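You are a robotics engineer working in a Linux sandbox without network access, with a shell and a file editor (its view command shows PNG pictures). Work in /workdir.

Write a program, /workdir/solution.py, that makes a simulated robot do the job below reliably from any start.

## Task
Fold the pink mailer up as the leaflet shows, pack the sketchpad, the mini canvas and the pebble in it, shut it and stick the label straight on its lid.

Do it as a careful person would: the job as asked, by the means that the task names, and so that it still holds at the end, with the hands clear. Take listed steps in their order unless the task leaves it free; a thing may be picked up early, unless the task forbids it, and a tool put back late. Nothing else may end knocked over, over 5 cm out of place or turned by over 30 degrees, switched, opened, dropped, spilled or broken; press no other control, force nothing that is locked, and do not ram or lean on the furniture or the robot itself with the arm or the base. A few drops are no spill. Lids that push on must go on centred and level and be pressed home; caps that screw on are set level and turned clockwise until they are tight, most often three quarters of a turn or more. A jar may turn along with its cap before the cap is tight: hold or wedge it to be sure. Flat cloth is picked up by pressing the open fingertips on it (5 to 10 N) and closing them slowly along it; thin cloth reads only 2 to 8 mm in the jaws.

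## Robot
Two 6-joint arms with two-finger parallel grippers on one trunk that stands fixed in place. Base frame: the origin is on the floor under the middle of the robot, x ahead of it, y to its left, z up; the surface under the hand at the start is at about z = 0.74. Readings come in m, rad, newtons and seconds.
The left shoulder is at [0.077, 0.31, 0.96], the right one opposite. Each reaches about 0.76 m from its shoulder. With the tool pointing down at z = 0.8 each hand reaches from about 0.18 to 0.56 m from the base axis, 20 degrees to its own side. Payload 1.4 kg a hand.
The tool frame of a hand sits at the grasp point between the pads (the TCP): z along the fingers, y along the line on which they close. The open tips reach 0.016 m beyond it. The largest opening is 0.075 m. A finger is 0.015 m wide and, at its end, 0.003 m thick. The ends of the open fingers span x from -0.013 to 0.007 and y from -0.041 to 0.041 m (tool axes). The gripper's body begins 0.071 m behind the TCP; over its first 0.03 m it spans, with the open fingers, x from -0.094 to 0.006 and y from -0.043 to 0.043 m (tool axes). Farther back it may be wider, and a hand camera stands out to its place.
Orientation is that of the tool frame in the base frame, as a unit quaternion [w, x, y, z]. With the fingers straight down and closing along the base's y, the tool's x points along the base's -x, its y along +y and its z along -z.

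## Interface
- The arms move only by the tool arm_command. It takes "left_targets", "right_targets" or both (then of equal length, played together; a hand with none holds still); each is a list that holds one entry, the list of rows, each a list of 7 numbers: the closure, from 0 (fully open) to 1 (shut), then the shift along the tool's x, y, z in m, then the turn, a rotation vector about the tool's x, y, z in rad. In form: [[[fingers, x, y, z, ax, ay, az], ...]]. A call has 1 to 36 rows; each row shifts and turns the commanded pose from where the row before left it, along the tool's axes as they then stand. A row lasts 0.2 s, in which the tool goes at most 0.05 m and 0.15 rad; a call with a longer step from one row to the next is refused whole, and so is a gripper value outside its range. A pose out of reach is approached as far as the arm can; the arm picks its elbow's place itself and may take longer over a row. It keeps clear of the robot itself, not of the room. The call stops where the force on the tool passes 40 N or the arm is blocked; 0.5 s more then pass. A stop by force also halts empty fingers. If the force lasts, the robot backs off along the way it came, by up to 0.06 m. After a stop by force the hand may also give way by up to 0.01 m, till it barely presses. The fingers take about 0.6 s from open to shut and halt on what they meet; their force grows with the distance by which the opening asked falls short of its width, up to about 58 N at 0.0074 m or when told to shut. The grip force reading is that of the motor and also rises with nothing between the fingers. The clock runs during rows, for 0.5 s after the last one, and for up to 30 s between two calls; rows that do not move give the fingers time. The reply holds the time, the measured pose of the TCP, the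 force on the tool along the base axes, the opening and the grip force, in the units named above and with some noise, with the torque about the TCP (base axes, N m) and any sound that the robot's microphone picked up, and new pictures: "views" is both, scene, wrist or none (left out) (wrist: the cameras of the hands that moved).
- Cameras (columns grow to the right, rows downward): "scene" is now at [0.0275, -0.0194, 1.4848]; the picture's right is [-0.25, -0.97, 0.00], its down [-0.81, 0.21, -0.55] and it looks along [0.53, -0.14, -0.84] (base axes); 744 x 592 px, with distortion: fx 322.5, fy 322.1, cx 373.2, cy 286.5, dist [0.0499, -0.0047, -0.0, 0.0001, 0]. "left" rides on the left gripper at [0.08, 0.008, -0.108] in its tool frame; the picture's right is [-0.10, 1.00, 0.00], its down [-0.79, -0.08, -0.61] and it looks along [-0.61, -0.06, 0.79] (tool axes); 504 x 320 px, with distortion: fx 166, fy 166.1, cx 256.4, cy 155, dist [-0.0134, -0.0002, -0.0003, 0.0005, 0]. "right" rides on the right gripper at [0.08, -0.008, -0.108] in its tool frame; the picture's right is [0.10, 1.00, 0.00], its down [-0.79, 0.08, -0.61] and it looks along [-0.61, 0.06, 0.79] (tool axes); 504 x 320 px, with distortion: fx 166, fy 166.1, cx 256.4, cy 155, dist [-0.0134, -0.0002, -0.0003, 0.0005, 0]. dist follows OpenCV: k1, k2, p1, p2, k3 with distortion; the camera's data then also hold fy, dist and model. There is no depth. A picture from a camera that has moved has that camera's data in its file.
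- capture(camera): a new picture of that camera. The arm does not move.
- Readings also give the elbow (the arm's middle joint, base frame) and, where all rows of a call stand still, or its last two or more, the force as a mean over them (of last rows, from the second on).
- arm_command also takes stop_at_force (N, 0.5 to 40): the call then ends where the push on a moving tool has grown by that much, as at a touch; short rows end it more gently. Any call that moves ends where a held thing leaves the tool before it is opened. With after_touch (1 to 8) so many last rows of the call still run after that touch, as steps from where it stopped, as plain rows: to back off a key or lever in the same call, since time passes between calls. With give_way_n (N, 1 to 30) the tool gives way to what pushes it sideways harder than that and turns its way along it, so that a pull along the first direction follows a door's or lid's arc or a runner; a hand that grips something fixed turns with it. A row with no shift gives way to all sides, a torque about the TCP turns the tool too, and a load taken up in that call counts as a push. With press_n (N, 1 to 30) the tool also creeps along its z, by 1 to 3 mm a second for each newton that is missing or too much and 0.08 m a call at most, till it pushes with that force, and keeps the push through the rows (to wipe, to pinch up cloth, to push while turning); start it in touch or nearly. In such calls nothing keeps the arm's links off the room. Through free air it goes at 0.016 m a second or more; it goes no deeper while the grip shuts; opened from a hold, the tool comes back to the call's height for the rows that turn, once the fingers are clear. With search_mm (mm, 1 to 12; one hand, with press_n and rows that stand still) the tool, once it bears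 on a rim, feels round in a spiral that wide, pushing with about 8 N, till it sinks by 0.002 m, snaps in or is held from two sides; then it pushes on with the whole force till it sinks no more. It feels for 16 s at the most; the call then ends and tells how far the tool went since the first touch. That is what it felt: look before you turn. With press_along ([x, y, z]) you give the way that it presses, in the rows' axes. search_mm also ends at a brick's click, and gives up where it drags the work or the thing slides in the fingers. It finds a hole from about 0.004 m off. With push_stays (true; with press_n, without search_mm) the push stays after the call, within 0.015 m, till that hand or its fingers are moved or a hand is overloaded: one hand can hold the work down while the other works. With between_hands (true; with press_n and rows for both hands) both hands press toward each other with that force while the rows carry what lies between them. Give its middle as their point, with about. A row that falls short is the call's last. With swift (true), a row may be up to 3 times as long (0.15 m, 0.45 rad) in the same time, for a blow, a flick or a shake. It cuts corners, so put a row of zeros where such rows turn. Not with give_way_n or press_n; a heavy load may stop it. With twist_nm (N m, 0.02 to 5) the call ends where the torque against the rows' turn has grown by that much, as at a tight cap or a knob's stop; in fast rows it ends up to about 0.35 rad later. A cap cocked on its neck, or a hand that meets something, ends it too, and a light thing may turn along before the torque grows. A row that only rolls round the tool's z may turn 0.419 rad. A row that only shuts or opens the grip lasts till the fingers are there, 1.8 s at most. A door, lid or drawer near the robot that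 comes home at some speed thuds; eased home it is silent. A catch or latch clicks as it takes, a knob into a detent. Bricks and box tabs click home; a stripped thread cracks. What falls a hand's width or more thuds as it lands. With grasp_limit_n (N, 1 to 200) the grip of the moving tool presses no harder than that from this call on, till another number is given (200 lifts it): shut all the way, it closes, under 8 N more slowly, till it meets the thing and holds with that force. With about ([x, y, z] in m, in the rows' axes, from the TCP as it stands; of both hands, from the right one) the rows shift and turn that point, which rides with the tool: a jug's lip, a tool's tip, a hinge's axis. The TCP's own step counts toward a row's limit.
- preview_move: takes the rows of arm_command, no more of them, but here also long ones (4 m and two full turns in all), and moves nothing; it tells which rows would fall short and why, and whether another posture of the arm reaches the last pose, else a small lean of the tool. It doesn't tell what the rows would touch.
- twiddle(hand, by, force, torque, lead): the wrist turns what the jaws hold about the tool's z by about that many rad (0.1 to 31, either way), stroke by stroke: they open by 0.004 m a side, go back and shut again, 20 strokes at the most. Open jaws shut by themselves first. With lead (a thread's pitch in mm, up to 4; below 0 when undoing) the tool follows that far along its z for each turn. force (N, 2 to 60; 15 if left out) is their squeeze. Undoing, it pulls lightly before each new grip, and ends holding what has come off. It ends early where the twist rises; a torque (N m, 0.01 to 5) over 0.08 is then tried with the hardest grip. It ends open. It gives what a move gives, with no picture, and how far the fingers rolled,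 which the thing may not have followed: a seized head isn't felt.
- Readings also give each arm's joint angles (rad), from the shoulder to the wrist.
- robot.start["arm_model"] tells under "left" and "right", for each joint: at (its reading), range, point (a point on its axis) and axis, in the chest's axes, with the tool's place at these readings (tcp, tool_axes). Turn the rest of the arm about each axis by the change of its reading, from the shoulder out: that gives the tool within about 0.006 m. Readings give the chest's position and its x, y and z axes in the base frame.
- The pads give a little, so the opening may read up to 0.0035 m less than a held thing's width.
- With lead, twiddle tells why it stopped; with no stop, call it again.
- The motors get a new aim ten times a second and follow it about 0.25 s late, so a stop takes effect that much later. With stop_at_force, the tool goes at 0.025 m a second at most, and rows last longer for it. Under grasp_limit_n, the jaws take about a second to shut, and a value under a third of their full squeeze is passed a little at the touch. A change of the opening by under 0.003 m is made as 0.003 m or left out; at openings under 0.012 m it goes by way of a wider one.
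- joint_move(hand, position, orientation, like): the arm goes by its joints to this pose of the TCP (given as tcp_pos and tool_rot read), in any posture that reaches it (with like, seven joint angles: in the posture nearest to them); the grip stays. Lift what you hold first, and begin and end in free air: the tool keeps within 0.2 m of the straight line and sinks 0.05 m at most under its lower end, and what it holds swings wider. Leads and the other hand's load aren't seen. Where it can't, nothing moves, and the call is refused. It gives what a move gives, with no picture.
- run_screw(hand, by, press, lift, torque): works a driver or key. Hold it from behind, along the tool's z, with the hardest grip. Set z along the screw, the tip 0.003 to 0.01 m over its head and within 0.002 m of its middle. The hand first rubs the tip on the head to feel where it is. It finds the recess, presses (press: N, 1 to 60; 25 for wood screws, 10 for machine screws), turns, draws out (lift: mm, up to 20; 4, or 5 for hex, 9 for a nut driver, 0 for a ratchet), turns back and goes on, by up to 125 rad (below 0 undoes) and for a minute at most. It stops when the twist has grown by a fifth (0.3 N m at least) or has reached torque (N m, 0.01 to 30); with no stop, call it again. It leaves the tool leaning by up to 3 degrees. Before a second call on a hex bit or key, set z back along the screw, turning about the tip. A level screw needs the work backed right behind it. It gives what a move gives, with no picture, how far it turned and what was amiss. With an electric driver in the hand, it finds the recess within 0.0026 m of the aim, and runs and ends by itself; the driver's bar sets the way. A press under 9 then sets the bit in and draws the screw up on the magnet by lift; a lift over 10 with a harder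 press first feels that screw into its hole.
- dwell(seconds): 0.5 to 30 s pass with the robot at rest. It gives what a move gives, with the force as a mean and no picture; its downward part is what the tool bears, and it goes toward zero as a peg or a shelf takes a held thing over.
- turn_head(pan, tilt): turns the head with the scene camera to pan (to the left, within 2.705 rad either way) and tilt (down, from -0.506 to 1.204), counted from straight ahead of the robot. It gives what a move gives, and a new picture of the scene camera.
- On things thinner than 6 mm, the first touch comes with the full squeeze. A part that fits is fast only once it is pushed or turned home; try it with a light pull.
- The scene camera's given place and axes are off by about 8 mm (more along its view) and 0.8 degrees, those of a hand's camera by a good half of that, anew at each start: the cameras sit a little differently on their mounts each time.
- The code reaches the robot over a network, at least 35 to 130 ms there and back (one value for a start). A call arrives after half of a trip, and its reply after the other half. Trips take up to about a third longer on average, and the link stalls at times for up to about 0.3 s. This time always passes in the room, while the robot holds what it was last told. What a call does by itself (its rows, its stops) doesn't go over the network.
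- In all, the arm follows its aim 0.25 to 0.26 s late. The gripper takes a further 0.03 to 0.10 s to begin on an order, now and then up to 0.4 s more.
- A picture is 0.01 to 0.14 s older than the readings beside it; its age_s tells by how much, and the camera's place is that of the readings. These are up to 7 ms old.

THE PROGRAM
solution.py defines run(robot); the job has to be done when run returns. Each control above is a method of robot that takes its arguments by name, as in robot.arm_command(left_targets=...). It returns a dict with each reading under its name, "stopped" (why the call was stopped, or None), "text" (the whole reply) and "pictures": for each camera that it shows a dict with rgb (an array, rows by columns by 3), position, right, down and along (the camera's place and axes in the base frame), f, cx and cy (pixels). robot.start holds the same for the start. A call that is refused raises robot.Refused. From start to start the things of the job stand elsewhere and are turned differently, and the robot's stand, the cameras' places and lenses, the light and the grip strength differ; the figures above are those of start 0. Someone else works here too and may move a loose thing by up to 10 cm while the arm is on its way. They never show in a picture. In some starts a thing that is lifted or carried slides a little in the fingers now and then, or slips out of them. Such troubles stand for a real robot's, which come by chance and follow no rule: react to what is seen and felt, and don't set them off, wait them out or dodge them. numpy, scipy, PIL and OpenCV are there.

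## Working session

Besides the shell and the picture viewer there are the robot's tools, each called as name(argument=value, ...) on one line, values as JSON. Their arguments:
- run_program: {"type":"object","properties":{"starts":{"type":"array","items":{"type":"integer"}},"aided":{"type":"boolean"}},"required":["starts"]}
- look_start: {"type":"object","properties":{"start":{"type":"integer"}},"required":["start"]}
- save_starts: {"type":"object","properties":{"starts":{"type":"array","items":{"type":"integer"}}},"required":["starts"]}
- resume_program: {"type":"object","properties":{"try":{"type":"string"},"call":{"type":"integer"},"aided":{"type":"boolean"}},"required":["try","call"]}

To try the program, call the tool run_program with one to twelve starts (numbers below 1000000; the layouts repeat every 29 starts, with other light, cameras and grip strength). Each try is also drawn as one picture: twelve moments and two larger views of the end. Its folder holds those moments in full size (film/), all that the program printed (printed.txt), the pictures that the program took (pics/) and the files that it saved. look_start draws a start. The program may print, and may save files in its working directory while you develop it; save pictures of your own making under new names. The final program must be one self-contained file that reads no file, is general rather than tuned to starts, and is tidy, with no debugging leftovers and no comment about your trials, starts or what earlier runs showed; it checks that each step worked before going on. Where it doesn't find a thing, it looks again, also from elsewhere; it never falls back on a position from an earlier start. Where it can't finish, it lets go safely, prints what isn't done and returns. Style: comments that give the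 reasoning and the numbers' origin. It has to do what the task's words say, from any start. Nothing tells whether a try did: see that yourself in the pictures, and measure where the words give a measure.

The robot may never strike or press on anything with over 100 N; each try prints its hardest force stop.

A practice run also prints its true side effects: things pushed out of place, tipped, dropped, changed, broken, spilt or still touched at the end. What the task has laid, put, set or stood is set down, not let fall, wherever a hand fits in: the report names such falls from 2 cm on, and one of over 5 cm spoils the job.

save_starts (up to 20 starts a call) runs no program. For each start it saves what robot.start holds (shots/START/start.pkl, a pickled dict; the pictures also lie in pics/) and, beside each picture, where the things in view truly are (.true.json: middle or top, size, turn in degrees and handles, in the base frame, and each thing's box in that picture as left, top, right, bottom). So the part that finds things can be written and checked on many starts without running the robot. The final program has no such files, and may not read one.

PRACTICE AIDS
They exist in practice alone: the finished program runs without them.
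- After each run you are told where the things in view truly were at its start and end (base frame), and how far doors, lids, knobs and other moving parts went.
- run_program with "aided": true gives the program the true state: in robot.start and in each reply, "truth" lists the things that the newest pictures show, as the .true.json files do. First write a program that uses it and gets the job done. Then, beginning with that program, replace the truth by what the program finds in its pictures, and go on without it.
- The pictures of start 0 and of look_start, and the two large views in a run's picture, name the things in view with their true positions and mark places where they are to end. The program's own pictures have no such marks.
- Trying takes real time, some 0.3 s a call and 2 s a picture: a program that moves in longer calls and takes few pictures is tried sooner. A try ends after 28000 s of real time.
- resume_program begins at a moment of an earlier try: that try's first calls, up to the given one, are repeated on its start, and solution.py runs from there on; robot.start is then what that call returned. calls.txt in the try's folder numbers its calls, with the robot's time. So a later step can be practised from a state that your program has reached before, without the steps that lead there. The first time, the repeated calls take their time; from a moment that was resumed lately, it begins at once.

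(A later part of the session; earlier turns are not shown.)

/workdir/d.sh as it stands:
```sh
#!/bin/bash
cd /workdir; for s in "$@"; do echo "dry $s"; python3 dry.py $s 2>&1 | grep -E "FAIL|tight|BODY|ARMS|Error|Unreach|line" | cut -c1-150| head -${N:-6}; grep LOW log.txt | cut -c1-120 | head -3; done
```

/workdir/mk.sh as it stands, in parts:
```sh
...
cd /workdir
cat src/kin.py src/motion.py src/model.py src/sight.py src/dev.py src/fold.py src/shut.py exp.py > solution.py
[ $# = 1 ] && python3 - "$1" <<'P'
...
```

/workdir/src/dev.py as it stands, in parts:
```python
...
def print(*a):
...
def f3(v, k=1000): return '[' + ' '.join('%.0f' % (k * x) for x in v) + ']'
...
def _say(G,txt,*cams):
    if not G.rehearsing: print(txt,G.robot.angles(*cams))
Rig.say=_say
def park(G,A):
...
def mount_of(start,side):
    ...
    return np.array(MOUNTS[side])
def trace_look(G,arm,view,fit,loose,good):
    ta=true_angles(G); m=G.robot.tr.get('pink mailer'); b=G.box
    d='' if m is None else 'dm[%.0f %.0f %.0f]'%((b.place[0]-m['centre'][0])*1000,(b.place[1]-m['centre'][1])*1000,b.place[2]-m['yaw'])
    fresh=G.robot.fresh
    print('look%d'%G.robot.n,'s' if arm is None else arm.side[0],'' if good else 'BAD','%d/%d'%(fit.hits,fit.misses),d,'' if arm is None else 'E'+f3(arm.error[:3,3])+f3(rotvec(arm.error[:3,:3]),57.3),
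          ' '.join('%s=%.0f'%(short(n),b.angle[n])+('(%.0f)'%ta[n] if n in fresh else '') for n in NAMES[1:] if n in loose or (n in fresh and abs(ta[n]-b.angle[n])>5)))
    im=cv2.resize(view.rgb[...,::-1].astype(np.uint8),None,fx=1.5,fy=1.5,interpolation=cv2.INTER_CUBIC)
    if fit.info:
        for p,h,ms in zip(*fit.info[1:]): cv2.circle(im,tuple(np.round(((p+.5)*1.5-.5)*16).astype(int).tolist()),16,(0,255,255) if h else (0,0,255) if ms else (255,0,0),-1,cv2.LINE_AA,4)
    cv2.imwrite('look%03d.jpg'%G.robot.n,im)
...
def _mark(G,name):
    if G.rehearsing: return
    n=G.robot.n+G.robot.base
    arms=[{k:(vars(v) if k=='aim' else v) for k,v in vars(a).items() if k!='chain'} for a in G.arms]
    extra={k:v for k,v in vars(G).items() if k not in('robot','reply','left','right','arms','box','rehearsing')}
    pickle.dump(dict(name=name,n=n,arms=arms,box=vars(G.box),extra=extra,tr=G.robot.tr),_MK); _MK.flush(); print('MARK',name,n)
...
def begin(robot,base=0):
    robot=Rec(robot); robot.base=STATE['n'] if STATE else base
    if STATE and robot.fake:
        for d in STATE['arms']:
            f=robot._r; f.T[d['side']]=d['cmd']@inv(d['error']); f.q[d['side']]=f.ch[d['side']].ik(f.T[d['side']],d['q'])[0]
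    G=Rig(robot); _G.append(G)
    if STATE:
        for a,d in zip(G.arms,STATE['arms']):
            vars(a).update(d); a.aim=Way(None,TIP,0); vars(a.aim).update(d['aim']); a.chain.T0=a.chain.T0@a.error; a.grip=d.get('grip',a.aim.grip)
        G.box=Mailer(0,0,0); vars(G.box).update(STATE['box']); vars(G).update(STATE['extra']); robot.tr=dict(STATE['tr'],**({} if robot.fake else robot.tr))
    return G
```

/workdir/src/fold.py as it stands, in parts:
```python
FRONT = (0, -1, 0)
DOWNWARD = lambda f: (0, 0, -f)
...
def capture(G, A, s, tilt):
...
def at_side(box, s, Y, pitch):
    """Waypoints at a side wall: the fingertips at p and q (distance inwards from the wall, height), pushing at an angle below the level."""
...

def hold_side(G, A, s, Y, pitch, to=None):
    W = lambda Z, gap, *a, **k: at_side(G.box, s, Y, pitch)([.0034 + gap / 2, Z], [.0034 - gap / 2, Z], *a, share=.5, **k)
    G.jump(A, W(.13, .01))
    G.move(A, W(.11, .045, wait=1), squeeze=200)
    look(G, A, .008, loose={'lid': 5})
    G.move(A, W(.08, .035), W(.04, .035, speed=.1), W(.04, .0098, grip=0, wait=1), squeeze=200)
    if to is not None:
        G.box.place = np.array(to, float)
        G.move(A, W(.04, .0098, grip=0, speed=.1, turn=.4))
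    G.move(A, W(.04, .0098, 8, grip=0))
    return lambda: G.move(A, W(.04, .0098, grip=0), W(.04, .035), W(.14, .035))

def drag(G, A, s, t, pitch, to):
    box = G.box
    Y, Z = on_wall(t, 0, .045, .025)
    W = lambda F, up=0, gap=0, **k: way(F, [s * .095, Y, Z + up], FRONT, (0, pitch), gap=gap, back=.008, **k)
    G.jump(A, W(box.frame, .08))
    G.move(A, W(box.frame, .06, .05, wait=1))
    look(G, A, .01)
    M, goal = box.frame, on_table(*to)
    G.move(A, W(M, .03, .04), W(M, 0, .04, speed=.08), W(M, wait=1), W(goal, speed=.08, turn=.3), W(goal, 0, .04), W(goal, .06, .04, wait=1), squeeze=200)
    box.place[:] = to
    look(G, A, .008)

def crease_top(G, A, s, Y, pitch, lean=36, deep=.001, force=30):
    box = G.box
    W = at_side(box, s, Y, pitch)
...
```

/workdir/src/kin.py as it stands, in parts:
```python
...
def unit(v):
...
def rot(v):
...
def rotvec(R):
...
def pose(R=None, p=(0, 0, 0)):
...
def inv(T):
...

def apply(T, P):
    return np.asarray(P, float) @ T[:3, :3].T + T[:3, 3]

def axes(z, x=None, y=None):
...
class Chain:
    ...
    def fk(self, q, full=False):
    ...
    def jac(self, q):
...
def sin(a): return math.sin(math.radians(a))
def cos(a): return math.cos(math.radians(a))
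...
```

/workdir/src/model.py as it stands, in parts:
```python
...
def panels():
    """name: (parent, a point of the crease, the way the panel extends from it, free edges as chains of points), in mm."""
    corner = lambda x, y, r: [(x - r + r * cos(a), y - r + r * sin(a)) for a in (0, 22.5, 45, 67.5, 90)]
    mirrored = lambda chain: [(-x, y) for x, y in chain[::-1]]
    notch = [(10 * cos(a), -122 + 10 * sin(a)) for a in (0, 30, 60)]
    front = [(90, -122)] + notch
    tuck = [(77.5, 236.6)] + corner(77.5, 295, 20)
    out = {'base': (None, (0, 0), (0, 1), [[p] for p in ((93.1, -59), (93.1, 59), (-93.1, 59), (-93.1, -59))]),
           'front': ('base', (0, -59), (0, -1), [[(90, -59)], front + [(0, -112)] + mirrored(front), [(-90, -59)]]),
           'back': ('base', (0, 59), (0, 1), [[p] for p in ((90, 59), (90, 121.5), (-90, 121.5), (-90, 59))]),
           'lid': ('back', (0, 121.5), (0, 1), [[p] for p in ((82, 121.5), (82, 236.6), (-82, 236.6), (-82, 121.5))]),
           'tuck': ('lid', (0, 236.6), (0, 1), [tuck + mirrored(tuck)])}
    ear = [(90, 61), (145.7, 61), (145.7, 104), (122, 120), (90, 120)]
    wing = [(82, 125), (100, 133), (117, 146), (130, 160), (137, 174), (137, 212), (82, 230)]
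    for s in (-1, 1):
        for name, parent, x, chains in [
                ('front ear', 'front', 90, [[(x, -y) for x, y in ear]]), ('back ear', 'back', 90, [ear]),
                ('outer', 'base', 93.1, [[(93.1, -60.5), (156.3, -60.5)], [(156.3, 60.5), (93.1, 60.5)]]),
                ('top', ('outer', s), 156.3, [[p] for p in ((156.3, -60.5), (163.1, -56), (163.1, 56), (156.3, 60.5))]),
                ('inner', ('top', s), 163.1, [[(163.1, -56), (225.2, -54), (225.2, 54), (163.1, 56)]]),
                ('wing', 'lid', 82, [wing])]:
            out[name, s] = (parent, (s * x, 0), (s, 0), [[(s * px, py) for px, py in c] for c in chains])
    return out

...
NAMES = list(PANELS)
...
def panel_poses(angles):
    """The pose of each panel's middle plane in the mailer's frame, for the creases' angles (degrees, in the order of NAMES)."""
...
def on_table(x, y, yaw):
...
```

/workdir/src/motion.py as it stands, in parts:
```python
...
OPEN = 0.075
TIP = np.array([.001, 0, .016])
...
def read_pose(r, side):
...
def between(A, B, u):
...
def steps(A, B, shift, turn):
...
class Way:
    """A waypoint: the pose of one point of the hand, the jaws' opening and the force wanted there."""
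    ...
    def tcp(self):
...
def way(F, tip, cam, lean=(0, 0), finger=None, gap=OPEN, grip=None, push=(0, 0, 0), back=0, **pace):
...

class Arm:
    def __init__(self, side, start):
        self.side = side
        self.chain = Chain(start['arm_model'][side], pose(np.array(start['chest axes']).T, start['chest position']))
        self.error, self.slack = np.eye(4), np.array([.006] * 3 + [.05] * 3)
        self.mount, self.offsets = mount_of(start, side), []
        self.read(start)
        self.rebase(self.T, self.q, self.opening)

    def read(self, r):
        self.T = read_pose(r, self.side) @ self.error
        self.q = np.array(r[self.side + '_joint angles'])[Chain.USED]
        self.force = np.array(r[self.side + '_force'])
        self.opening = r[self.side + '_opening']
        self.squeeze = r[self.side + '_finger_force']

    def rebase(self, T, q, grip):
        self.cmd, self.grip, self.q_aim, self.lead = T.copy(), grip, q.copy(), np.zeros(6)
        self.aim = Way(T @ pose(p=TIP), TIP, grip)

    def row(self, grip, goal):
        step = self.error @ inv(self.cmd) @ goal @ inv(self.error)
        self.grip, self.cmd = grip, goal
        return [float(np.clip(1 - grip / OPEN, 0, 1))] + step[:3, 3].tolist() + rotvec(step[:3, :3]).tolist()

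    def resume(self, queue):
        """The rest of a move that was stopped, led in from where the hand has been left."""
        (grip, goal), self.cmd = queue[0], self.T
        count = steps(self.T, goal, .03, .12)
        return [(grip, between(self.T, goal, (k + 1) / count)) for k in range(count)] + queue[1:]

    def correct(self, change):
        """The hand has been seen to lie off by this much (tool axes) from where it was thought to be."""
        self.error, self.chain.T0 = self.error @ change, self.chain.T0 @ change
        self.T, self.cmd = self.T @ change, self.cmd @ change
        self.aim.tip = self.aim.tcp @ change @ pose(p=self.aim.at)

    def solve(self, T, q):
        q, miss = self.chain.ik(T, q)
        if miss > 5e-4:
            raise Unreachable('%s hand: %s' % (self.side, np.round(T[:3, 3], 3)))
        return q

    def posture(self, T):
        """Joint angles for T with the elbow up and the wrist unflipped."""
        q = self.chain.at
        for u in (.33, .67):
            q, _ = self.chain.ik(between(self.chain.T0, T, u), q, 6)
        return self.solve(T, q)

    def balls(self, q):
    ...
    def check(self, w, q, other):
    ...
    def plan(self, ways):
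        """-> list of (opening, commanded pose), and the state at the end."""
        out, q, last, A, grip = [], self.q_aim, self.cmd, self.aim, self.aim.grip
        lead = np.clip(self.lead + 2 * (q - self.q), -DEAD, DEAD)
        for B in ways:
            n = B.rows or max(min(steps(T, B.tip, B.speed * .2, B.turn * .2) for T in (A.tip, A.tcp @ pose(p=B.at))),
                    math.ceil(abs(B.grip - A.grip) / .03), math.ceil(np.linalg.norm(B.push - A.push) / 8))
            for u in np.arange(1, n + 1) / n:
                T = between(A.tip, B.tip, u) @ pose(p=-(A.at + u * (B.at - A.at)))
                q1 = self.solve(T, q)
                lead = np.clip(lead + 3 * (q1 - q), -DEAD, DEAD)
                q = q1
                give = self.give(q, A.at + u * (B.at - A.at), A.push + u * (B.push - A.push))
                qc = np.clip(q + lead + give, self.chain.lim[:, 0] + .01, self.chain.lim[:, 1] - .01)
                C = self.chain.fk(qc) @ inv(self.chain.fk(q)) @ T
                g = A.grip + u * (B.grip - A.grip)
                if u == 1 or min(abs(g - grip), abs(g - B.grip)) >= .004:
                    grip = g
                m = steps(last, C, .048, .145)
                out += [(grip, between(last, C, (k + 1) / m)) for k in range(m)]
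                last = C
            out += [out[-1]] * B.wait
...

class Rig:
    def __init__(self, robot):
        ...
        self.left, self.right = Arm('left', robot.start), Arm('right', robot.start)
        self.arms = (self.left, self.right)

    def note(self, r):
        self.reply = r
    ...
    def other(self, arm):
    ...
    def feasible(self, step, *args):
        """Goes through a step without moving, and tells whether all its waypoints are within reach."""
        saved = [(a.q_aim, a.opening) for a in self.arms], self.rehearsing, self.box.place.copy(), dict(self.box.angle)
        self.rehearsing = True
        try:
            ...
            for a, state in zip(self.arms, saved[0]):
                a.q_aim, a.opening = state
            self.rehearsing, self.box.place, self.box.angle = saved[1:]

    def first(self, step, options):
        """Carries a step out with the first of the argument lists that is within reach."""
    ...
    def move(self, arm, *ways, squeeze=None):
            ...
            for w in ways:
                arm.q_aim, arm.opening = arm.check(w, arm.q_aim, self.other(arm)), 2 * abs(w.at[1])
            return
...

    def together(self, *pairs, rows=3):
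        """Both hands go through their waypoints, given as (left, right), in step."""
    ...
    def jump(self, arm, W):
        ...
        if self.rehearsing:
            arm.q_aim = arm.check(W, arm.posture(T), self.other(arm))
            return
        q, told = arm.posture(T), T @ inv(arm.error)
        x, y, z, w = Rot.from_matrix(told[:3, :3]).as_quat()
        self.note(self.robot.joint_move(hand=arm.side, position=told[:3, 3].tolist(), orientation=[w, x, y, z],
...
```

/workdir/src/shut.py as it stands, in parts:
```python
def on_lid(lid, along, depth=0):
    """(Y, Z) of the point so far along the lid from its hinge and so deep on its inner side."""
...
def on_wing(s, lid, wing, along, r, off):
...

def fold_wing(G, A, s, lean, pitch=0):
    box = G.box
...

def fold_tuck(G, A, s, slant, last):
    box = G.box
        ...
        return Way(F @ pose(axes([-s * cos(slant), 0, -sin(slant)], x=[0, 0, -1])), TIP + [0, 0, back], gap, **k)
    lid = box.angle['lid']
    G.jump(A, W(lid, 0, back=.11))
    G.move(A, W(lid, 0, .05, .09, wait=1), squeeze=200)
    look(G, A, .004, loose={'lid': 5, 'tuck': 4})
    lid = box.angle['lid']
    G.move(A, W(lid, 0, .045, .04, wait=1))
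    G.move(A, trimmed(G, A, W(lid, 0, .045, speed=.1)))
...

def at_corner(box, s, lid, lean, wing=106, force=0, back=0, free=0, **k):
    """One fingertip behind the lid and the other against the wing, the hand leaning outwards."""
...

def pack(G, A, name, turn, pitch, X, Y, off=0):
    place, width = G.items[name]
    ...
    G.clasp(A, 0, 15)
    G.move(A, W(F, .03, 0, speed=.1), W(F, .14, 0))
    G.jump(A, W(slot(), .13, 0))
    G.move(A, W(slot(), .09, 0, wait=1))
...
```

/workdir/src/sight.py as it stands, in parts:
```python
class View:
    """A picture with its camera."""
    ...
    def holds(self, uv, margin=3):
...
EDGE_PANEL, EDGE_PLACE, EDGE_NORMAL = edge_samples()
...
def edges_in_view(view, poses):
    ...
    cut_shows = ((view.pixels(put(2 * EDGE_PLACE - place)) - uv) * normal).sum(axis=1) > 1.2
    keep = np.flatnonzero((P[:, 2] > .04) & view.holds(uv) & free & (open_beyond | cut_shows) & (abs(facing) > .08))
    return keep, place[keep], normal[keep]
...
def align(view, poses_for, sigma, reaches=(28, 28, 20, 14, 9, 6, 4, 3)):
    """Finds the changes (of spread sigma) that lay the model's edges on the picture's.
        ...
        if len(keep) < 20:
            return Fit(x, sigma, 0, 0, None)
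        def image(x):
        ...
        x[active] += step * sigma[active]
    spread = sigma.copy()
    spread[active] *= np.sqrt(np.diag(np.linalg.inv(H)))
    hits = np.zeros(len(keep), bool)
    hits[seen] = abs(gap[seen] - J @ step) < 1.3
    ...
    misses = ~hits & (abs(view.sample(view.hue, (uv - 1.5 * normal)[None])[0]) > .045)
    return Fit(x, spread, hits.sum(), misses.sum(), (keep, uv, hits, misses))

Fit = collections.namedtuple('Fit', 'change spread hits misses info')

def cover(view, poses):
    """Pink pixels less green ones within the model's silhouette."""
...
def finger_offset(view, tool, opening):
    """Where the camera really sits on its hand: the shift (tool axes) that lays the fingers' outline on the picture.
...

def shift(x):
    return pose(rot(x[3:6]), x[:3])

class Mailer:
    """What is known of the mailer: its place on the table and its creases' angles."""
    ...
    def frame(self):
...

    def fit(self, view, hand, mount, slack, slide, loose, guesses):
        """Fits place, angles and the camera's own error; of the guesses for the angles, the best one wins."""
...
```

View /workdir/m1.png

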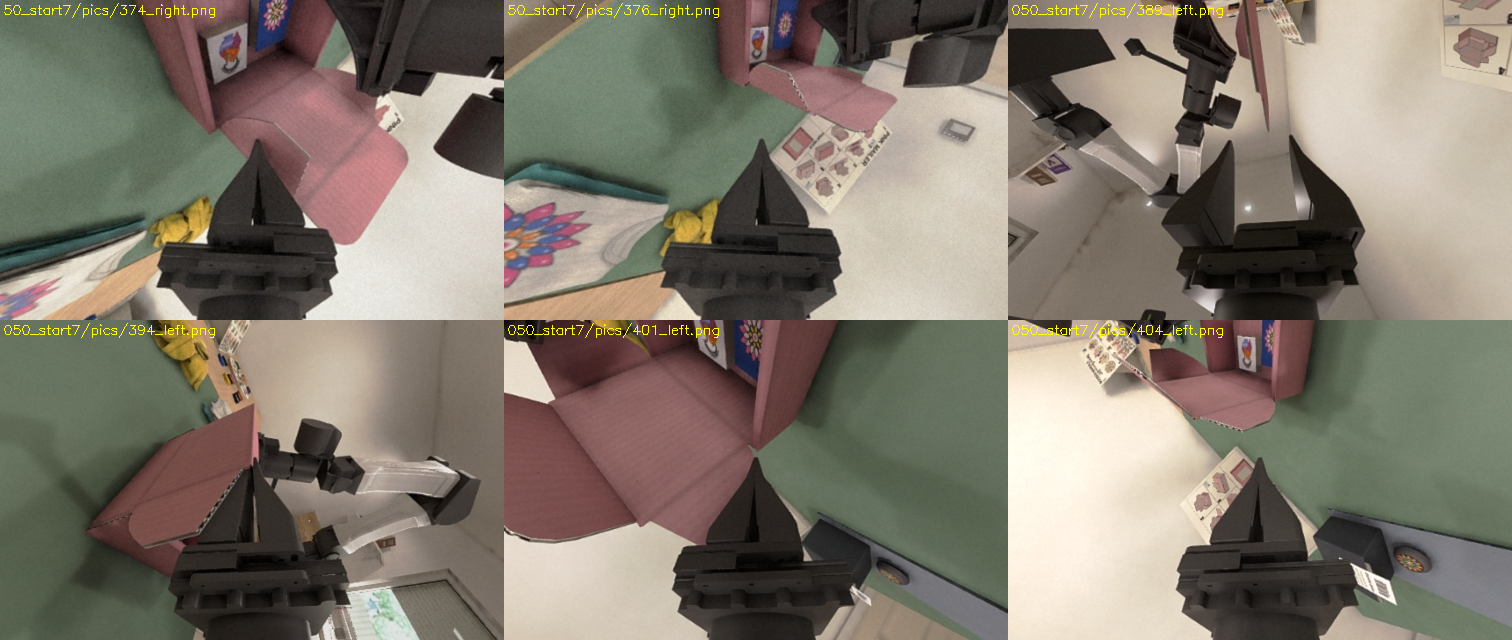

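```bash
cd /workdir && cp -r src src_050 && python3 - <<'E'
p='src/motion.py'; s=open(p).read()
a=s.index('class Arm:'); b=s.index('    def solve(self')
s=s[:a]+'''class Arm:
    """One arm. Poses are where the hand really is, as far as that is known; only cmd is in the motors' own terms."""
    def __init__(self, side, start):
        self.side = side
        chest = pose(np.array(start['chest axes']).T, start['chest position'])
        self.motors, self.chain = (Chain(start['arm_model'][side], chest) for _ in range(2))
        self.mount, self.offsets = mount_of(start, side), []
        self.read(start)
        self.rebase(self.T, self.q, self.opening)

    def error(self, q):
        return inv(self.motors.fk(q)) @ self.chain.fk(q)

    def read(self, r):
        self.q = np.array(r[self.side + '_joint angles'])[Chain.USED]
        self.T = read_pose(r, self.side) @ self.error(self.q)
        self.force = np.array(r[self.side + '_force'])
        self.opening = r[self.side + '_opening']
        self.squeeze = r[self.side + '_finger_force']

    def rebase(self, T, q, grip):
        self.cmd, self.grip, self.q_aim, self.lead = T @ inv(self.error(q)), grip, q.copy(), np.zeros(6)
        self.aim = Way(T @ pose(p=TIP), TIP, grip)

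    def row(self, grip, goal):
        step = inv(self.cmd) @ goal
        self.grip, self.cmd = grip, goal
        return [float(np.clip(1 - grip / OPEN, 0, 1))] + step[:3, 3].tolist() + rotvec(step[:3, :3]).tolist()

    def resume(self, queue):
        """The rest of a move that was stopped, led in from where the hand has been left."""
        (grip, goal), self.cmd = queue[0], self.T @ inv(self.error(self.q))
        count = steps(self.cmd, goal, .03, .12)
        return [(grip, between(self.cmd, goal, (k + 1) / count)) for k in range(count)] + queue[1:]

    def correct(self, change):
        """Takes in what a picture has told: six offsets of the joints, then a shift and a turn of the hand (tool axes)."""
        now, aim = (inv(self.chain.fk(q)) for q in (self.q, self.q_aim))
        self.chain.at, self.chain.T0 = self.chain.at - change[:6], self.chain.T0 @ shift(change[6:])
        self.T = self.T @ now @ self.chain.fk(self.q)
        self.aim.tip = self.aim.tcp @ aim @ self.chain.fk(self.q_aim) @ pose(p=self.aim.at)

'''+s[b:]
s=s.replace("C = self.chain.fk(qc) @ inv(self.chain.fk(q)) @ T","C = self.motors.fk(qc)")
s=s.replace("""        q, told = arm.posture(T), T @ inv(arm.error)
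""","""        q = arm.posture(T)
        told = self.motors_pose(arm, q)
""").replace("self.motors_pose(arm, q)","arm.motors.fk(q)")
s=s.replace("""        self.arms = (self.left, self.right)
""","""        self.arms = (self.left, self.right)
        self.doubt, self.scene_error = np.diag(DOUBT ** 2), np.eye(4)
""")
open(p,'w').write(s)

p='src/kin.py'; s=open(p).read()
s=s.replace("def apply(T, P):","def shift(x):\n    return pose(rot(x[3:6]), x[:3])\n\ndef apply(T, P):")
open(p,'w').write(s)

p='src/sight.py'; s=open(p).read()
s=s.replace("""def shift(x):
    return pose(rot(x[3:6]), x[:3])

""","")
s=s.replace("""    keep = np.flatnonzero((P[:, 2] > .04) & view.holds(uv) & free & (open_beyond | cut_shows) & (abs(facing) > .08))""",
"""    for s in (-1, 1):
        foot = apply(inv(poses[0]) @ poses[NAMES.index(('inner', s))], [s * .2252, 0, 0])
        free &= ~((EDGE_PANEL == 0) & (abs(EDGE_PLACE[:, 0] - foot[0]) < .015) & (foot[2] < .015))
    keep = np.flatnonzero((P[:, 2] > .04) & view.holds(uv) & free & (open_beyond | cut_shows) & (abs(facing) > .08))""")
s=s.replace("return Fit(x, sigma, 0, 0, None)","return Fit(x, np.diag(sigma ** 2), 0, 0, None)")
s=s.replace("""    spread = sigma.copy()
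    spread[active] *= np.sqrt(np.diag(np.linalg.inv(H)))
""","""    doubt = np.zeros((len(x), len(x)))
    doubt[np.ix_(active, active)] = np.linalg.inv(H) * np.outer(sigma[active], sigma[active])
""").replace("Fit(x, spread, hits.sum()","Fit(x, doubt, hits.sum()").replace("'change spread hits misses info'","'change doubt hits misses info'")
a=s.index('    def fit(self, view')
s=s[:a]+'''    def fit(self, view, carrier, mount, root, loose, guesses):
        """Fits the camera carrier's error and the place (together root times the first nine changes), and the angles.

        Of the guesses for the angles, the best one wins."""
        sigma = np.r_[np.ones(9), 0, [loose.get(name, 1.5) for name in NAMES[1:]]]
        best = None
        for guess in guesses:
            angles = np.array([guess.get(name, self.angle[name]) for name in NAMES], float)
            def poses_for(x):
                d = root @ x[:9]
                return inv(carrier @ shift(d) @ mount) @ on_table(*self.place + d[6:]) @ panel_poses(angles + x[9:])
            fit = align(view, poses_for, sigma)
            score = fit.hits - fit.misses + cover(view, poses_for(fit.change)) / 15
            if best is None or score > best[0]:
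                best = score, fit, angles
        return best[1:]

# What the pictures keep up to date, by its spread at the start: for each arm the joints' offsets and what these leave
# unexplained at the hand; the scene camera's error; the mailer's place.
DOUBT = np.array(([.02] * 3 + [.04] * 3 + [.003] * 3 + [.012] * 3) * 2 + [.008] * 3 + [.015] * 3 + [.02, .02, 5])
WANDER = np.array([.001] * 3 + [.004] * 3)

def look(G, arm, slide=.004, loose={}, guesses=({},)):
    """Takes a picture with a hand's camera (arm None: the head's) and brings the robot's errors and the mailer up to date."""
    if G.rehearsing or G.robot.fake:
        return True
    camera = arm.side if arm else 'scene'
    view = View(G.robot.capture(camera=camera)['pictures'][camera])
    J, noise = np.zeros((9, len(DOUBT))), np.zeros(len(DOUBT))
    J[6:, 30:], noise[30:] = np.eye(3), (slide, slide, 400 * slide)
    if arm:
        told, k = view.pose @ inv(arm.mount), 12 * G.arms.index(arm)
        if arm.opening > .03 and len(arm.offsets) < 5:
            offset, share, _ = finger_offset(view, told, arm.opening)
            if share > .9:
                arm.offsets.append(offset)
        carrier = told @ arm.error(arm.q)
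        mount = pose(p=np.median(arm.offsets, axis=0) if arm.offsets else (0, 0, 0)) @ arm.mount
        J[:6, k:k + 12] = np.hstack([np.kron(np.eye(2), carrier[:3, :3].T) @ arm.chain.jac(arm.q)[1], np.eye(6)])
        noise[k + 6:k + 12] = WANDER
    else:
        carrier, mount = view.pose @ G.scene_error, np.eye(4)
        J[:6, 24:30] = np.eye(6)
    G.doubt = G.doubt + np.diag(noise ** 2)
    best = None
    for widen in (0, 4):
        doubt = G.doubt + np.diag((widen * noise) ** 2)
        root = np.linalg.cholesky(J @ doubt @ J.T)
        fit, angles = G.box.fit(view, carrier, mount, root, loose, guesses)
        if best is None or fit.hits - fit.misses > best[0].hits - best[0].misses + 10:
            best = fit, angles, doubt, root
        if fit.hits > 3 * fit.misses:
            break
    fit, angles, doubt, root = best
    good = fit.hits > 50 and fit.hits > 1.5 * fit.misses
    if good:
        gain = doubt @ J.T @ np.linalg.inv(root.T)
        change = gain @ fit.change[:9]
        G.doubt = doubt - gain @ (np.eye(9) - fit.doubt[:9, :9]) @ gain.T
        G.left.correct(change[:12])
        G.right.correct(change[12:24])
        G.scene_error = G.scene_error @ shift(change[24:30])
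        G.box.place = G.box.place + change[30:]
        G.box.angle = dict(zip(NAMES, angles + fit.change[9:]))
        G.box.spread = dict(zip(NAMES, np.sqrt(np.diag(fit.doubt))[9:]))
    trace_look(G, arm, view, fit, loose, good, root @ fit.change[:9])
    return good
'''
open(p,'w').write(s)

p='src/dev.py'; s=open(p).read()
s=s.replace("def trace_look(G,arm,view,fit,loose,good):","def trace_look(G,arm,view,fit,loose,good,d9):")
s=s.replace("'' if arm is None else 'E'+f3(arm.error[:3,3])+f3(rotvec(arm.error[:3,:3]),57.3),","'d'+f3(d9[:3])+f3(d9[3:6],57.3)+f3(d9[6:]*[1,1,.001]),'' if arm is None else 'q'+f3(arm.motors.at-arm.chain.at,573),")
s=s.replace("for k,v in vars(a).items() if k!='chain'} for a in G.arms]","for k,v in vars(a).items() if k not in('chain','motors')}|dict(_at=a.chain.at,_T0=a.chain.T0) for a in G.arms]")
s=s.replace("f.T[d['side']]=d['cmd']@inv(d['error']);","f.T[d['side']]=d['cmd']@inv(d.get('error',np.eye(4)));")
s=s.replace("""            vars(a).update(d); a.aim=Way(None,TIP,0); vars(a.aim).update(d['aim']); a.chain.T0=a.chain.T0@a.error; a.grip=d.get('grip',a.aim.grip)""",
"""            d=dict(d); E=d.pop('error',None); vars(a).update(d); a.aim=Way(None,TIP,0); vars(a.aim).update(d['aim']); a.grip=d.get('grip',a.aim.grip)
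            if E is None: a.chain.at,a.chain.T0=d['_at'],d['_T0']
            else: a.cmd=a.cmd@inv(E); a.T=a.T@inv(E); a.aim.tip=a.aim.tcp@inv(E)@pose(p=a.aim.at)""")
s=s.replace("if not G.rehearsing: print(txt,G.robot.angles(*cams))","if not G.rehearsing: print(txt,' '.join(w for w in G.robot.angles(*cams).split(' ') if not(G.quiet and re.match(r'(BW|FW|.[BF]E|.[IO]W|.WT)=',w))))").replace("Rig.say=_say","Rig.say=_say; Rig.quiet=False")
open(p,'w').write(s)

p='src/fold.py'; s=open(p).read()
a=s.index('def hold_side('); b=s.index('def drag(')
s=s[:a]+'''def hold_side(G, A, s, Y, pitch, to=None):
    W = lambda Z, gap, *a, **k: at_side(G.box, s, Y, pitch)([.0034 + gap / 2, Z], [.0034 - gap / 2, Z], *a, share=.5, **k)
    G.jump(A, W(.13, .01))
    G.move(A, W(.11, .045, wait=1), squeeze=200)
    look(G, A, .008, loose={'lid': 3, 'tuck': 5, ('wing', s): 5})
    G.move(A, W(.08, .035), W(.04, .035, speed=.1), W(.04, .0098, grip=0, wait=1), squeeze=200)
    if to is not None:
        carry(G, A, to)
    press(G, A, 8)
    return lambda: G.move(A, W(.04, .0098, grip=0), W(.04, .035), W(.14, .035))

def press(G, A, force):
    G.move(A, Way(A.aim.tip, A.aim.at, A.aim.grip, DOWNWARD(force)))

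def carry(G, A, to):
    """Slides the mailer, which the hand holds, to a new place."""
    grip, before = inv(G.box.frame) @ A.aim.tip, inv(A.T) @ G.box.frame
    press(G, A, 0)
    G.move(A, Way(on_table(*to) @ grip, A.aim.at, A.aim.grip, speed=.1, turn=.4))
    G.box.place = np.array(to, float)
    if not G.rehearsing:
        M = inv(G.box.frame) @ A.T @ before
        G.box.place += [*(G.box.frame[:2, :2] @ M[:2, 3]), math.degrees(math.atan2(M[1, 0], M[0, 0]))]
        G.doubt[30:, 30:] += np.diag([.004, .004, 2]) ** 2

'''+s[b:]
open(p,'w').write(s)

p='src/motion.py'; s=open(p).read()
s=s.replace("saved = [(a.q_aim, a.opening) for a in self.arms]","saved = [(a.q_aim, a.opening, a.aim) for a in self.arms]").replace("a.q_aim, a.opening = state","a.q_aim, a.opening, a.aim = state")
s=s.replace("arm.q_aim, arm.opening = arm.check(w, arm.q_aim, self.other(arm)), 2 * abs(w.at[1])","arm.q_aim, arm.opening, arm.aim = arm.check(w, arm.q_aim, self.other(arm)), 2 * abs(w.at[1]), w")
s=s.replace("arm.q_aim = arm.check(W, arm.posture(T), self.other(arm))","arm.q_aim, arm.aim = arm.check(W, arm.posture(T), self.other(arm)), W")
open(p,'w').write(s)

p='src/shut.py'; s=open(p).read()
a=s.index('def fold_wing('); b=s.index('def fold_tuck(')
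s=s[:a]+'''def glance(G, A, s, lean):
    """Looks at the box from beside its lid."""
    G.jump(A, way(G.box.frame, [s * .17, .04, .15], FRONT, (s * lean, 0)))
    look(G, A, .006, loose={'lid': 3, 'tuck': 6, ('wing', -s): 6})

def fold_wing(G, A, s, lean, pitch=0):
    box = G.box
    def W(wing, off=.005, r=.04, force=0, up=0, lid=0, **k):
        return way(box.frame, on_wing(s, box.angle['lid'] + lid, wing, .048 + up, r, off), FRONT,
                   (s * lean, np.interp(wing, (20, 90), (pitch, -18))), gap=0,
                   push=force * np.array([-s * sin(wing), -cos(wing), 0]), **k)
    glance(G, A, s, lean)
    G.move(A, W(0, .025, .085, up=.03), W(0, .022, speed=.1),
           *[W(a, force=3, lid=np.interp(a, (0, 30, 90), (0, 6, 0)), speed=.07) for a in range(0, 127, 14)], W(126, force=5, wait=1))
    G.say('wing', A.side)
    G.move(A, W(95), W(60, .008), W(50, .03, up=.03), W(40, .05, .06, up=.06))
    box.angle['wing', s] = 62
    look(G, A, .004, loose={'lid': 3, ('wing', s): 10}, guesses=[{('wing', s): a} for a in (62, 35, 0)])

'''+s[b:]
s=s.replace("""    look(G, A, .004, loose={'lid': 5, 'tuck': 4})
    lid = box.angle['lid']
    G.move(A, W(lid, 0, .045, .04, wait=1))""","""    G.move(A, W(lid, 0, .045, .04, wait=1))""")
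s=s.replace("""    lid = box.angle['lid']
    G.jump(A, W(lid, 0, back=.11))""","""    glance(G, A, s, 45)
    lid = box.angle['lid']
    G.jump(A, W(lid, 0, back=.11))""")
open(p,'w').write(s)
E
cat > exp.py <<'E'
@guarded
def run(robot):
    G=begin(robot); L,R=G.arms; G.quiet=True
    if G.robot.fake: G.box.place[:]=(.432,-.136,-91)
    look(G,None,.005)
    for A,s in ((L,-1),(R,1)):
        for cam,lean in (((0,-1,0),(s*30,-10)),((s,0,0),(s*10,-30)),((-s,-1,0),(s*30,-30))):
            w=way(G.box.frame,[s*.12,-.05,.15],cam,lean)
            if G.feasible(lambda G:G.jump(A,w)): G.jump(A,w); look(G,A,.0005)
        park(G,A)
    G.first(hold_side,[(L,-1,-.02,p,(.39,-.13,-128)) for p in (-25,-32,-40)])(); park(G,L)
    def item(n,w):
        G.robot.angles('scene'); t=G.robot.tr; G.items={n:((*t[n]['centre'][:2],t[n]['yaw']),w)}; return n
    n=item('sketchpad',.052); G.first(pack,[(L,n,a,30,-.034,.006) for a in (0,180)])
    n=item('mini canvas',.05); G.first(pack,[(L,n,a,35,.033,.028,.008) for a in (0,90,180,270)])
    n=item('pebble',.052); G.first(pack,[(L,n,a,17,.033,-.023) for a in range(150,360,30)])
    if not G.robot.fake and G.robot.tr[n]['centre'][1]>0: park(G,L); n=item('pebble',.052); G.first(pack,[(L,n,a,17,.033,-.023) for a in range(180,500,30)])
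    park(G,L); G.mark('packed')
    let=G.first(hold_side,[(L,-1,-.02,p,(.39,-.14,-118)) for p in (-25,-32,-40)])
    G.first(fold_wing,[(R,1,a) for a in (45,30,50)])
    park(G,R); let(); park(G,L); G.mark('wing1')
    let=G.first(hold_side,[(R,1,-.025,p,(.44,-.18,-80)) for p in (-35,-32)])
    G.first(fold_tuck,[(L,-1,sl,a) for a in (122,115,108) for sl in (0,10)])
    park(G,L); carry(G,R,(.41,-.14,-75)); press(G,R,8)
    G.first(fold_wing,[(L,-1,a) for a in (50,45)])
    park(G,L); carry(G,R,(.39,-.08,-88)); let(); park(G,R); G.mark('wings')
    G.first(lower_lid,[(a,) for a in (38,45,30,22)])
    park(G,L); park(G,R); G.mark('lowered')
    let=G.first(brace,[(R,1,a) for a in (25,40)])
    G.first(push_tuck,[(L,-.025,-1,-a) for a in (20,35)])
    park(G,L); let(); park(G,R); G.say('end')
E
sed -i 's/^    G.move(A, W(F, .03, 0, speed=.1), W(F, .14, 0))/&\n    if not G.rehearsing and not G.robot.fake and A.opening < .04: return print("missed")/' src/shut.py
./mk.sh 049:box; MAILER=.432,-.136,-91 timeout 200 ./d.sh 7; grep -v '^ \.' log.txt | grep -v ' m=' | cut -c1-140 | tail -40
```

```text
resume 049_start7 call 263
built
dry 7
hold_side ['left', -1, -0.02, -25, (0.39, -0.13, -128)]
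pack ['left', 'sketchpad', 0, 30, -0.034, 0.006]
sketchpad [-518 6 14] 88.26339496815714
pack ['left', 'mini canvas', 0, 35, 0.033, 0.028, 0.008]
mini canvas [-501 96 14] 4.263394968157144
  no ['pebble', 150, 17, 0.033, -0.023] left hand: [ 0.352 -0.146  0.894]
  no ['pebble', 180, 17, 0.033, -0.023] left hand: [ 0.352 -0.146  0.894]
  no ['pebble', 210, 17, 0.033, -0.023] left hand: [ 0.352 -0.146  0.894]
  no ['pebble', 240, 17, 0.033, -0.023] left hand: [ 0.352 -0.146  0.894]
  no ['pebble', 270, 17, 0.033, -0.023] left hand: [ 0.352 -0.146  0.894]
  no ['pebble', 300, 17, 0.033, -0.023] left hand: [ 0.352 -0.146  0.894]
  no ['pebble', 330, 17, 0.033, -0.023] left hand: [ 0.352 -0.146  0.894]
STOP pack: left hand: [ 0.352 -0.146  0.894]
MARK end 306
real 1
```

```bash
cd /workdir && sed -i 's/(.39,-.13,-128)/(.385,-.11,-130)/' exp.py && sed -i 's/W(slot(), .13, /W(slot(), .11, /g' src/shut.py && ./mk.sh 049:box; MAILER=.432,-.136,-91 timeout 200 ./d.sh 7; grep -v '^ \.' log.txt | grep -v ' m=' | cut -c1-140 | tail -22
```

```text
resume 049_start7 call 263
built
dry 7
65 r tcp [ 0.318 -0.209  0.789] q [0.52 0.16 2.57 0.07 2.08 0.91] wrist [ 0.25 -0.19  1.02]  BODY 0.008
75 l tcp [ 0.482 -0.095  0.908] q [ 0.59  0.96  1.94 -1.33  0.77 -2.02] wrist [0.35 0.1  0.89] tight
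86 r tcp [ 0.313 -0.174  0.794] q [ 0.57  0.09  2.66 -0.15  1.88  0.46] wrist [ 0.22 -0.2   1.02]  BODY 0.012
hold_side ['left', -1, -0.02, -25, (0.385, -0.11, -130)]
pack ['left', 'sketchpad', 0, 30, -0.034, 0.006]
sketchpad [-518 6 14] 90.2610341606811
pack ['left', 'mini canvas', 0, 35, 0.033, 0.028, 0.008]
mini canvas [-501 96 14] 6.261034160681106
pack ['left', 'pebble', 150, 17, 0.033, -0.023]
pebble [-437 47 15] 182.2610341606811
MARK packed 319
hold_side ['left', -1, -0.02, -25, (0.39, -0.14, -118)]
fold_wing ['right', 1, 45]
MARK wing1 332
hold_side ['right', 1, -0.025, -35, (0.44, -0.18, -80)]
fold_tuck ['left', -1, 0, 122]
fold_wing ['left', -1, 50]
MARK wings 361
  no [38] right hand: [ 0.495 -0.24   0.949]
  no [45] right hand: [ 0.497 -0.247  0.942]
  no [30] right hand: [ 0.493 -0.23   0.956]
  no [22] right hand: [ 0.491 -0.22   0.961]
STOP lower_lid: right hand: [ 0.491 -0.22   0.961]
MARK end 361
real 2
```

```bash
cd /workdir && python3 - <<'E'
p='src/shut.py'; s=open(p).read()
a=s.index('def at_corner('); b=s.index('def pack(')
s=s[:a]+'''def at_corner(box, s, lid, lean, out=0, force=0, free=0, up=0, **k):
    """One fingertip behind the lid and the other against the wing, the hand leaning outwards."""
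    q = on_wing(s, lid, 106, .078, .038, .006) + [s * out, 0, up]
    line, along = unit(np.r_[s * .008, on_lid(lid, 0, .04) - on_lid(lid, 0)]), np.r_[0, on_lid(lid, 1) - on_lid(lid, 0)]
    R = axes(-along * cos(lean) - np.cross(along, line) * s * sin(lean), y=-s * line)
    gap = .0405 + free
    return Way(box.frame @ pose(R, q - line * gap / 2), TIP, gap, box.frame[:3, :3] @ [-s * force, 0, 0], **k)

def lower_lid(G, lean):
    box = G.box
    both = lambda lid, *a, **k: [at_corner(box, s, lid, lean, *a, **k) for s in (-1, 1)]
    for A, w in zip(G.arms, both(box.angle['lid'], .075, free=.015)):
        G.jump(A, w)
    G.together(both(box.angle['lid'], .07, free=.015))
    for A in G.arms:
        look(G, A, .005, loose={'lid': 3, 'tuck': 6, ('wing', -1): 6, ('wing', 1): 6})
    lid = box.angle['lid']
    G.together(both(lid, .045, free=.012), both(lid, .028, free=.01), both(lid, .014, 2, free=.008), both(lid, force=4.5))
    G.say('pinched', 'left', 'right')
    G.together(*[both(a, force=4.5) for a in np.linspace(lid, 40, 4)[1:]])
    G.say('forty', 'left', 'right')
    G.together(both(48, force=4), both(56, force=3))
    G.say('in', 'left', 'right')
    G.together(both(54, .012), both(50, .025, free=.012, up=.005), both(40, .07, free=.015, up=.02))
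    G.say('free', 'left', 'right')
    box.angle.update({'lid': 42, ('wing', -1): 88, ('wing', 1): 88})

'''+s[b:]
open(p,'w').write(s)
E
sed -i 's/(.39,-.08,-88)/(.38,-.07,-90)/' exp.py
./mk.sh 049:box; MAILER=.432,-.136,-91 timeout 200 ./d.sh 7; grep -v '^ \.' log.txt | grep -v ' m=' | cut -c1-140 | tail -9; python3 f7.py | cut -c1-75
```

```text
resume 049_start7 call 263
built
dry 7
65 r tcp [ 0.318 -0.209  0.789] q [0.52 0.16 2.57 0.07 2.08 0.91] wrist [ 0.25 -0.19  1.02]  BODY 0.008
75 l tcp [ 0.482 -0.095  0.908] q [ 0.59  0.96  1.94 -1.33  0.77 -2.02] wrist [0.35 0.1  0.89] tight
86 r tcp [ 0.3   -0.161  0.794] q [ 0.66  0.08  2.66 -0.1   1.94  0.57] wrist [ 0.21 -0.18  1.02]  BODY 0.012
87 r tcp [ 0.386 -0.164  0.9  ] q [0.47 0.02 2.2  0.35 1.83 0.4 ] wrist [ 0.29 -0.18  1.12]  BODY 0.014
fold_wing ['left', -1, 50]
MARK wings 361
lower_lid [38]
MARK lowered 378
brace ['right', 1, 25]
  no [-0.025, -1, -20] left hand: [ 0.391 -0.046  0.956]
push_tuck ['left', -0.025, -1, -35]
MARK end 395
real 2
[[[-0.17, -0.85, 0.5], [-0.98, 0.2, -0.0], [-0.1, -0.49, -0.87]], [[-0.17, 
(0.36, -0.08, -80) low [] right hand: [ 0.438 -0.229  0.89 | r h[] t1:0 1:2
(0.36, -0.08, -90) low [22, 30, 38, 45, 52]  | r h[] t1:0 1:20 1:35 -1:20 -
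(0.36, -0.08, -100) low [45, 52] joint limit | r h[10, 25, 40] t1:0 1:20 1:
(0.36, -0.16, -80) low [] left hand: [0.382 0.006 0.891] | r h[] t1:0 1:20 
(0.36, -0.16, -90) low [] right hand: [ 0.411 -0.32   0.89 | r h[] t1:0 1:2
(0.36, -0.16, -100) low [38, 45, 52] joint limit | r h[] t1:0 1:20 | l h[10
(0.4, -0.08, -80) low [] right hand: [ 0.478 -0.229  0.89 | r h[] t1:20 1:3
(0.4, -0.08, -90) low [22, 30, 38, 45, 52]  | r h[] t1:20 1:35 -1:20 -1:35 
(0.4, -0.08, -100) low [22, 30, 38, 45, 52]  | r h[10, 25, 40] t1:20 1:35 |
(0.4, -0.16, -80) low [] left hand: [0.422 0.006 0.891] | r h[] t1:0 1:20 1
(0.4, -0.16, -90) low [30, 38] right hand: [ 0.451 -0.32   0.89 | r h[] t1:
(0.4, -0.16, -100) low [30, 38, 45, 52] left hand: [ 0.461 -0.076  0.896 | 
```

```bash
cd /workdir && sed -i 's/(.38,-.07,-90)/(.40,-.08,-92)/' exp.py
./mk.sh 049:box; MAILER=.432,-.136,-91 timeout 200 ./d.sh 7; grep -v '^ \.' log.txt | grep -v ' m=' | cut -c1-140 | tail -7
```

```text
resume 049_start7 call 263
built
dry 7
65 r tcp [ 0.318 -0.209  0.789] q [0.52 0.16 2.57 0.07 2.08 0.91] wrist [ 0.25 -0.19  1.02]  BODY 0.008
75 l tcp [ 0.482 -0.095  0.908] q [ 0.59  0.96  1.94 -1.33  0.77 -2.02] wrist [0.35 0.1  0.89] tight
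86 r tcp [ 0.317 -0.168  0.794] q [ 0.6   0.12  2.62 -0.11  1.93  0.55] wrist [ 0.23 -0.19  1.02]  BODY 0.012
lower_lid [38]
MARK lowered 378
brace ['right', 1, 25]
  no [-0.025, -1, -20] left hand: [ 0.412 -0.056  0.956]
push_tuck ['left', -0.025, -1, -35]
MARK end 395
real 3
```

resume_program(try="049_start7", call=263, aided=true)

```text
start 7: the program ran to its end; ended at 528 s after 55 calls; force stops 0; side effects: order label is still touched; picture: runs/051_start7/film.png
truly, at the start (base frame, m): pink mailer middle [0.429, -0.146, 0.741], turned -77.0 degrees; sketchpad middle [0.447, 0.382, 0.754], turned -40.0 degrees; pink mailer inside top [0.433, -0.145, 0.743], turned -77.0 degrees; mini canvas middle [0.537, 0.363, 0.754], turned -124.0 degrees; pebble middle [0.487, 0.3, 0.755], turned 52.0 degrees; label middle [0.614, 0.251, 0.821], turned -128.0 degrees; pink mailer left front ear middle [0.316, -0.053, 0.741], turned to -0.0 degrees (shut 90.0, open 0.0); pink mailer left wall top middle [0.394, 0.01, 0.741], turned to 0.0 degrees (shut 90.0, open 0.0); pink mailer left inner wall middle [0.386, 0.043, 0.741], turned to 0.0 degrees (shut 90.0, open 0.0); pink mailer left outer wall middle [0.401, -0.024, 0.741], turned to -0.0 degrees (shut 90.0, open 0.0); pink mailer front wall middle [0.341, -0.166, 0.741], turned to 0.0 degrees (shut 90.0, open 0.0); pink mailer left back ear middle [0.49, -0.013, 0.741], turned to 0.0 degrees (shut 90.0, open 0.0); pink mailer back wall middle [0.518, -0.126, 0.741], turned to -0.0 degrees (shut 90.0, open 0.0); pink mailer right front ear middle [0.368, -0.279, 0.741], turned to -0.0 degrees (shut 90.0, open 0.0); pink mailer left lid wing middle [0.581, -0.003, 0.741], turned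 to 0.0 degrees (shut 90.0, open 0.0); pink mailer right outer wall middle [0.457, -0.268, 0.741], turned to -0.0 degrees (shut 90.0, open 0.0)
truly, at the end (base frame, m): pink mailer middle [0.389, -0.117, 0.741], turned -131.0 degrees; sketchpad middle [0.45, 0.383, 0.754], turned -40.0 degrees; pink mailer inside top [0.392, -0.119, 0.743], turned -131.0 degrees; mini canvas middle [0.376, -0.146, 0.751], turned -131.0 degrees; pebble middle [0.569, 0.271, 0.755], turned 38.0 degrees; label middle [0.616, 0.251, 0.82], turned -129.0 degrees; small grey board middle [0.56, 0.294, 0.743], turned -128.0 degrees; label feeder middle [0.647, 0.226, 0.783], turned -129.0 degrees; pink mailer right lid wing middle [0.368, -0.237, 0.863], turned to -1.2 degrees (shut 90.0, open 0.0); folded white t-shirt middle [0.437, -0.57, 0.771], turned -89.0 degrees; pink mailer right wall top middle [0.33, -0.185, 0.804], turned to 92.8 degrees (shut 90.0, open 0.0); folded teal t-shirt middle [0.447, -0.565, 0.75], turned -91.0 degrees; pink mailer right outer wall middle [0.328, -0.188, 0.773], turned to 89.6 degrees (shut 90.0, open 0.0); pink mailer right inner wall middle [0.333, -0.182, 0.773], turned to 86.6 degrees (shut 90.0, open 0.0); pink mailer tuck flap middle [0.439, -0.16, 0.947], turned to -1.1 degrees (shut 90.0, open 0.0); pink mailer lid middle [0.436, -0.157, 0.862], turned to -1.3 degrees (shut 90.0, open 0.0)
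truly, parts that move: pink mailer left front ear turns from 90 (shut) to 0 (open) degrees: -0 at the start, -0 to 89.5 on the way, 89.5 at the end; pink mailer left wall top turns from 90 (shut) to 0 (open) degrees: 0 at the start, 0 to 87.4 on the way, 87 at the end; pink mailer left inner wall turns from 90 (shut) to 0 (open) degrees: 0 at the start, 0 to 93.1 on the way, 92.3 at the end; pink mailer left outer wall turns from 90 (shut) to 0 (open) degrees: -0 at the start, -0 to 89.6 on the way, 89.6 at the end; pink mailer front wall turns from 90 (shut) to 0 (open) degrees: 0 at the start, 0 to 89.2 on the way, 89.2 at the end; pink mailer left back ear turns from 90 (shut) to 0 (open) degrees: 0 at the start, 0 to 0 on the way, 0 at the end; pink mailer back wall turns from 90 (shut) to 0 (open) degrees: -0 at the start, -0 to 89.2 on the way, 89.2 at the end; pink mailer right front ear turns from 90 (shut) to 0 (open) degrees: -0 at the start, -0 to 89.5 on the way, 89.5 at the end
```

```bash
cd /workdir && cat > lg.sh <<'E'
#!/bin/bash
# lg.sh [N]: the newest run's log without the per-move lines; lg.sh A B: per-move lines of calls A..B
cd /workdir; r=${R:-$(ls -d runs/*|tail -1)}
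if [ $# = 2 ]; then awk -v a=$1 -v b=$2 '/^ \./{n=substr($1,2)+0} n>=a&&n<=b' $r/log.txt | cut -c1-${W:-130}
else grep -v '^ \.' $r/log.txt | cut -c1-${W:-150} | tail -n ${1:-200}; fi
E
./lg.sh; ./lg.sh 24 32; ./lg.sh 50 56
```

```text
look1 s  150/67 dm[-3 3 -0] d[1 -0 -1][-0 -0 0][2 5 -2]  
look3 l  168/51 dm[-7 -0 -0] d[5 9 0][-2 2 -2][-4 -3 0] q[-4 3 3 18 1 5] 
look5 l  107/62 dm[-10 -0 -0] d[3 -2 2][1 -0 1][-3 0 -0] q[-8 3 3 22 -4 -0] 
look7 l  130/22 dm[-10 1 -1] d[-0 2 -0][-0 -0 0][-0 1 -0] q[-8 1 5 22 -4 -1] 
look10 r  148/43 dm[-5 3 -0] d[2 4 -3][-1 -0 -2][5 3 0] q[2 -7 1 2 -6 -14] 
look12 r  116/31 dm[-4 4 0] d[-4 0 0][-0 -1 -0][2 0 0] q[5 -5 1 1 -8 -15] 
look14 r  130/33 dm[-3 4 0] d[0 -0 -0][-0 0 -0][1 0 0] q[4 -4 3 -3 -11 -17] 
hold_side ['left', -1, -0.02, -25, (0.385, -0.11, -130)]
look18 l  141/42 dm[-4 7 1] d[0 1 -2][0 0 -0][-2 3 0] q[-15 1 3 25 -4 -0] lid=1(0) tuck=-2(-1) Lw=0(0)
pack ['left', 'sketchpad', 0, 30, -0.034, 0.006]
missed
pack ['left', 'mini canvas', 0, 35, 0.033, 0.028, 0.008]
look39 l  103/68 dm[-2 6 1] d[0 -0 0][0 0 -0][1 1 0] q[-15 2 3 26 -4 -0] lid=1(-1)
packed L=-1 RLW=-1 TF=-1 m=[389 -117 741]/-131.0/0
mini canvas [30 9 11] -1.3497166267157752
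pack ['left', 'pebble', 150, 17, 0.033, -0.023]
missed
pack ['left', 'pebble', 180, 17, 0.033, -0.023]
STOP stopped in row 9 (left hand): the arm was blocked (hand on something outside); the commanded pose is now the measured one
MARK end 318
real 96
 .24 l [-350 -418 188] e [-3 1 -2] [-0 0 -0] F [-1 1 0] g34.8/0  
pack ['left', 'sketchpad', 0, 30, -0.034, 0.006]
 .26 l [-416 -281 118] e [-1 2 6] [1 0 -0] F [-0 -0 1] g34.8/0  
 .27 l [-415 -284 34] e [0 -1 0] [0 -0 0] F [-1 0 -0] g71.8/0  
 .28 l [-414 -285 21] e [1 -3 9] [-1 0 0] F [3 0 8] g71.8/0  
 .29 l [-422 -283 22] e [-8 -0 10] [-0 2 0] F [0 -1 5] g0.0/44  
 .30 l [-415 -284 152] e [-1 -0 0] [0 -0 -0] F [0 -0 -0] g0.0/43  
missed
pack ['left', 'mini canvas', 0, 35, 0.033, 0.028, 0.008]
 .32 l [-455 -212 115] e [3 -1 2] [-0 -0 0] F [2 -1 -0] g0.0/43  
 .50 l [-379 -200 149] e [0 -0 -2] [0 -0 0] F [0 -1 -0] g0.0/43  
missed
 .51 l [-349 -417 190] e [-3 2 0] [0 -0 -0] F [-1 0 1] g0.0/43  
pack ['left', 'pebble', 180, 17, 0.033, -0.023]
 .53 l [-411 -120 112] e [0 -1 1] [-0 0 0] F [2 -1 -0] g0.0/43  
 .54 l [-403 -120 76] e [8 -2 43] [-0 -1 0] F [3 -3 16] g71.6/0  
 .55 l [-400 -123 79] e [0 0 0] [-0 -0 -0] F [0 -1 0] g72.0/0  stops so far: 1 stopped in row 9 (left hand): the arm was blocked (
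STOP stopped in row 9 (left hand): the arm was blocked (hand on something outside); the commanded pose is now the measured one
MARK end 318
real 96
```

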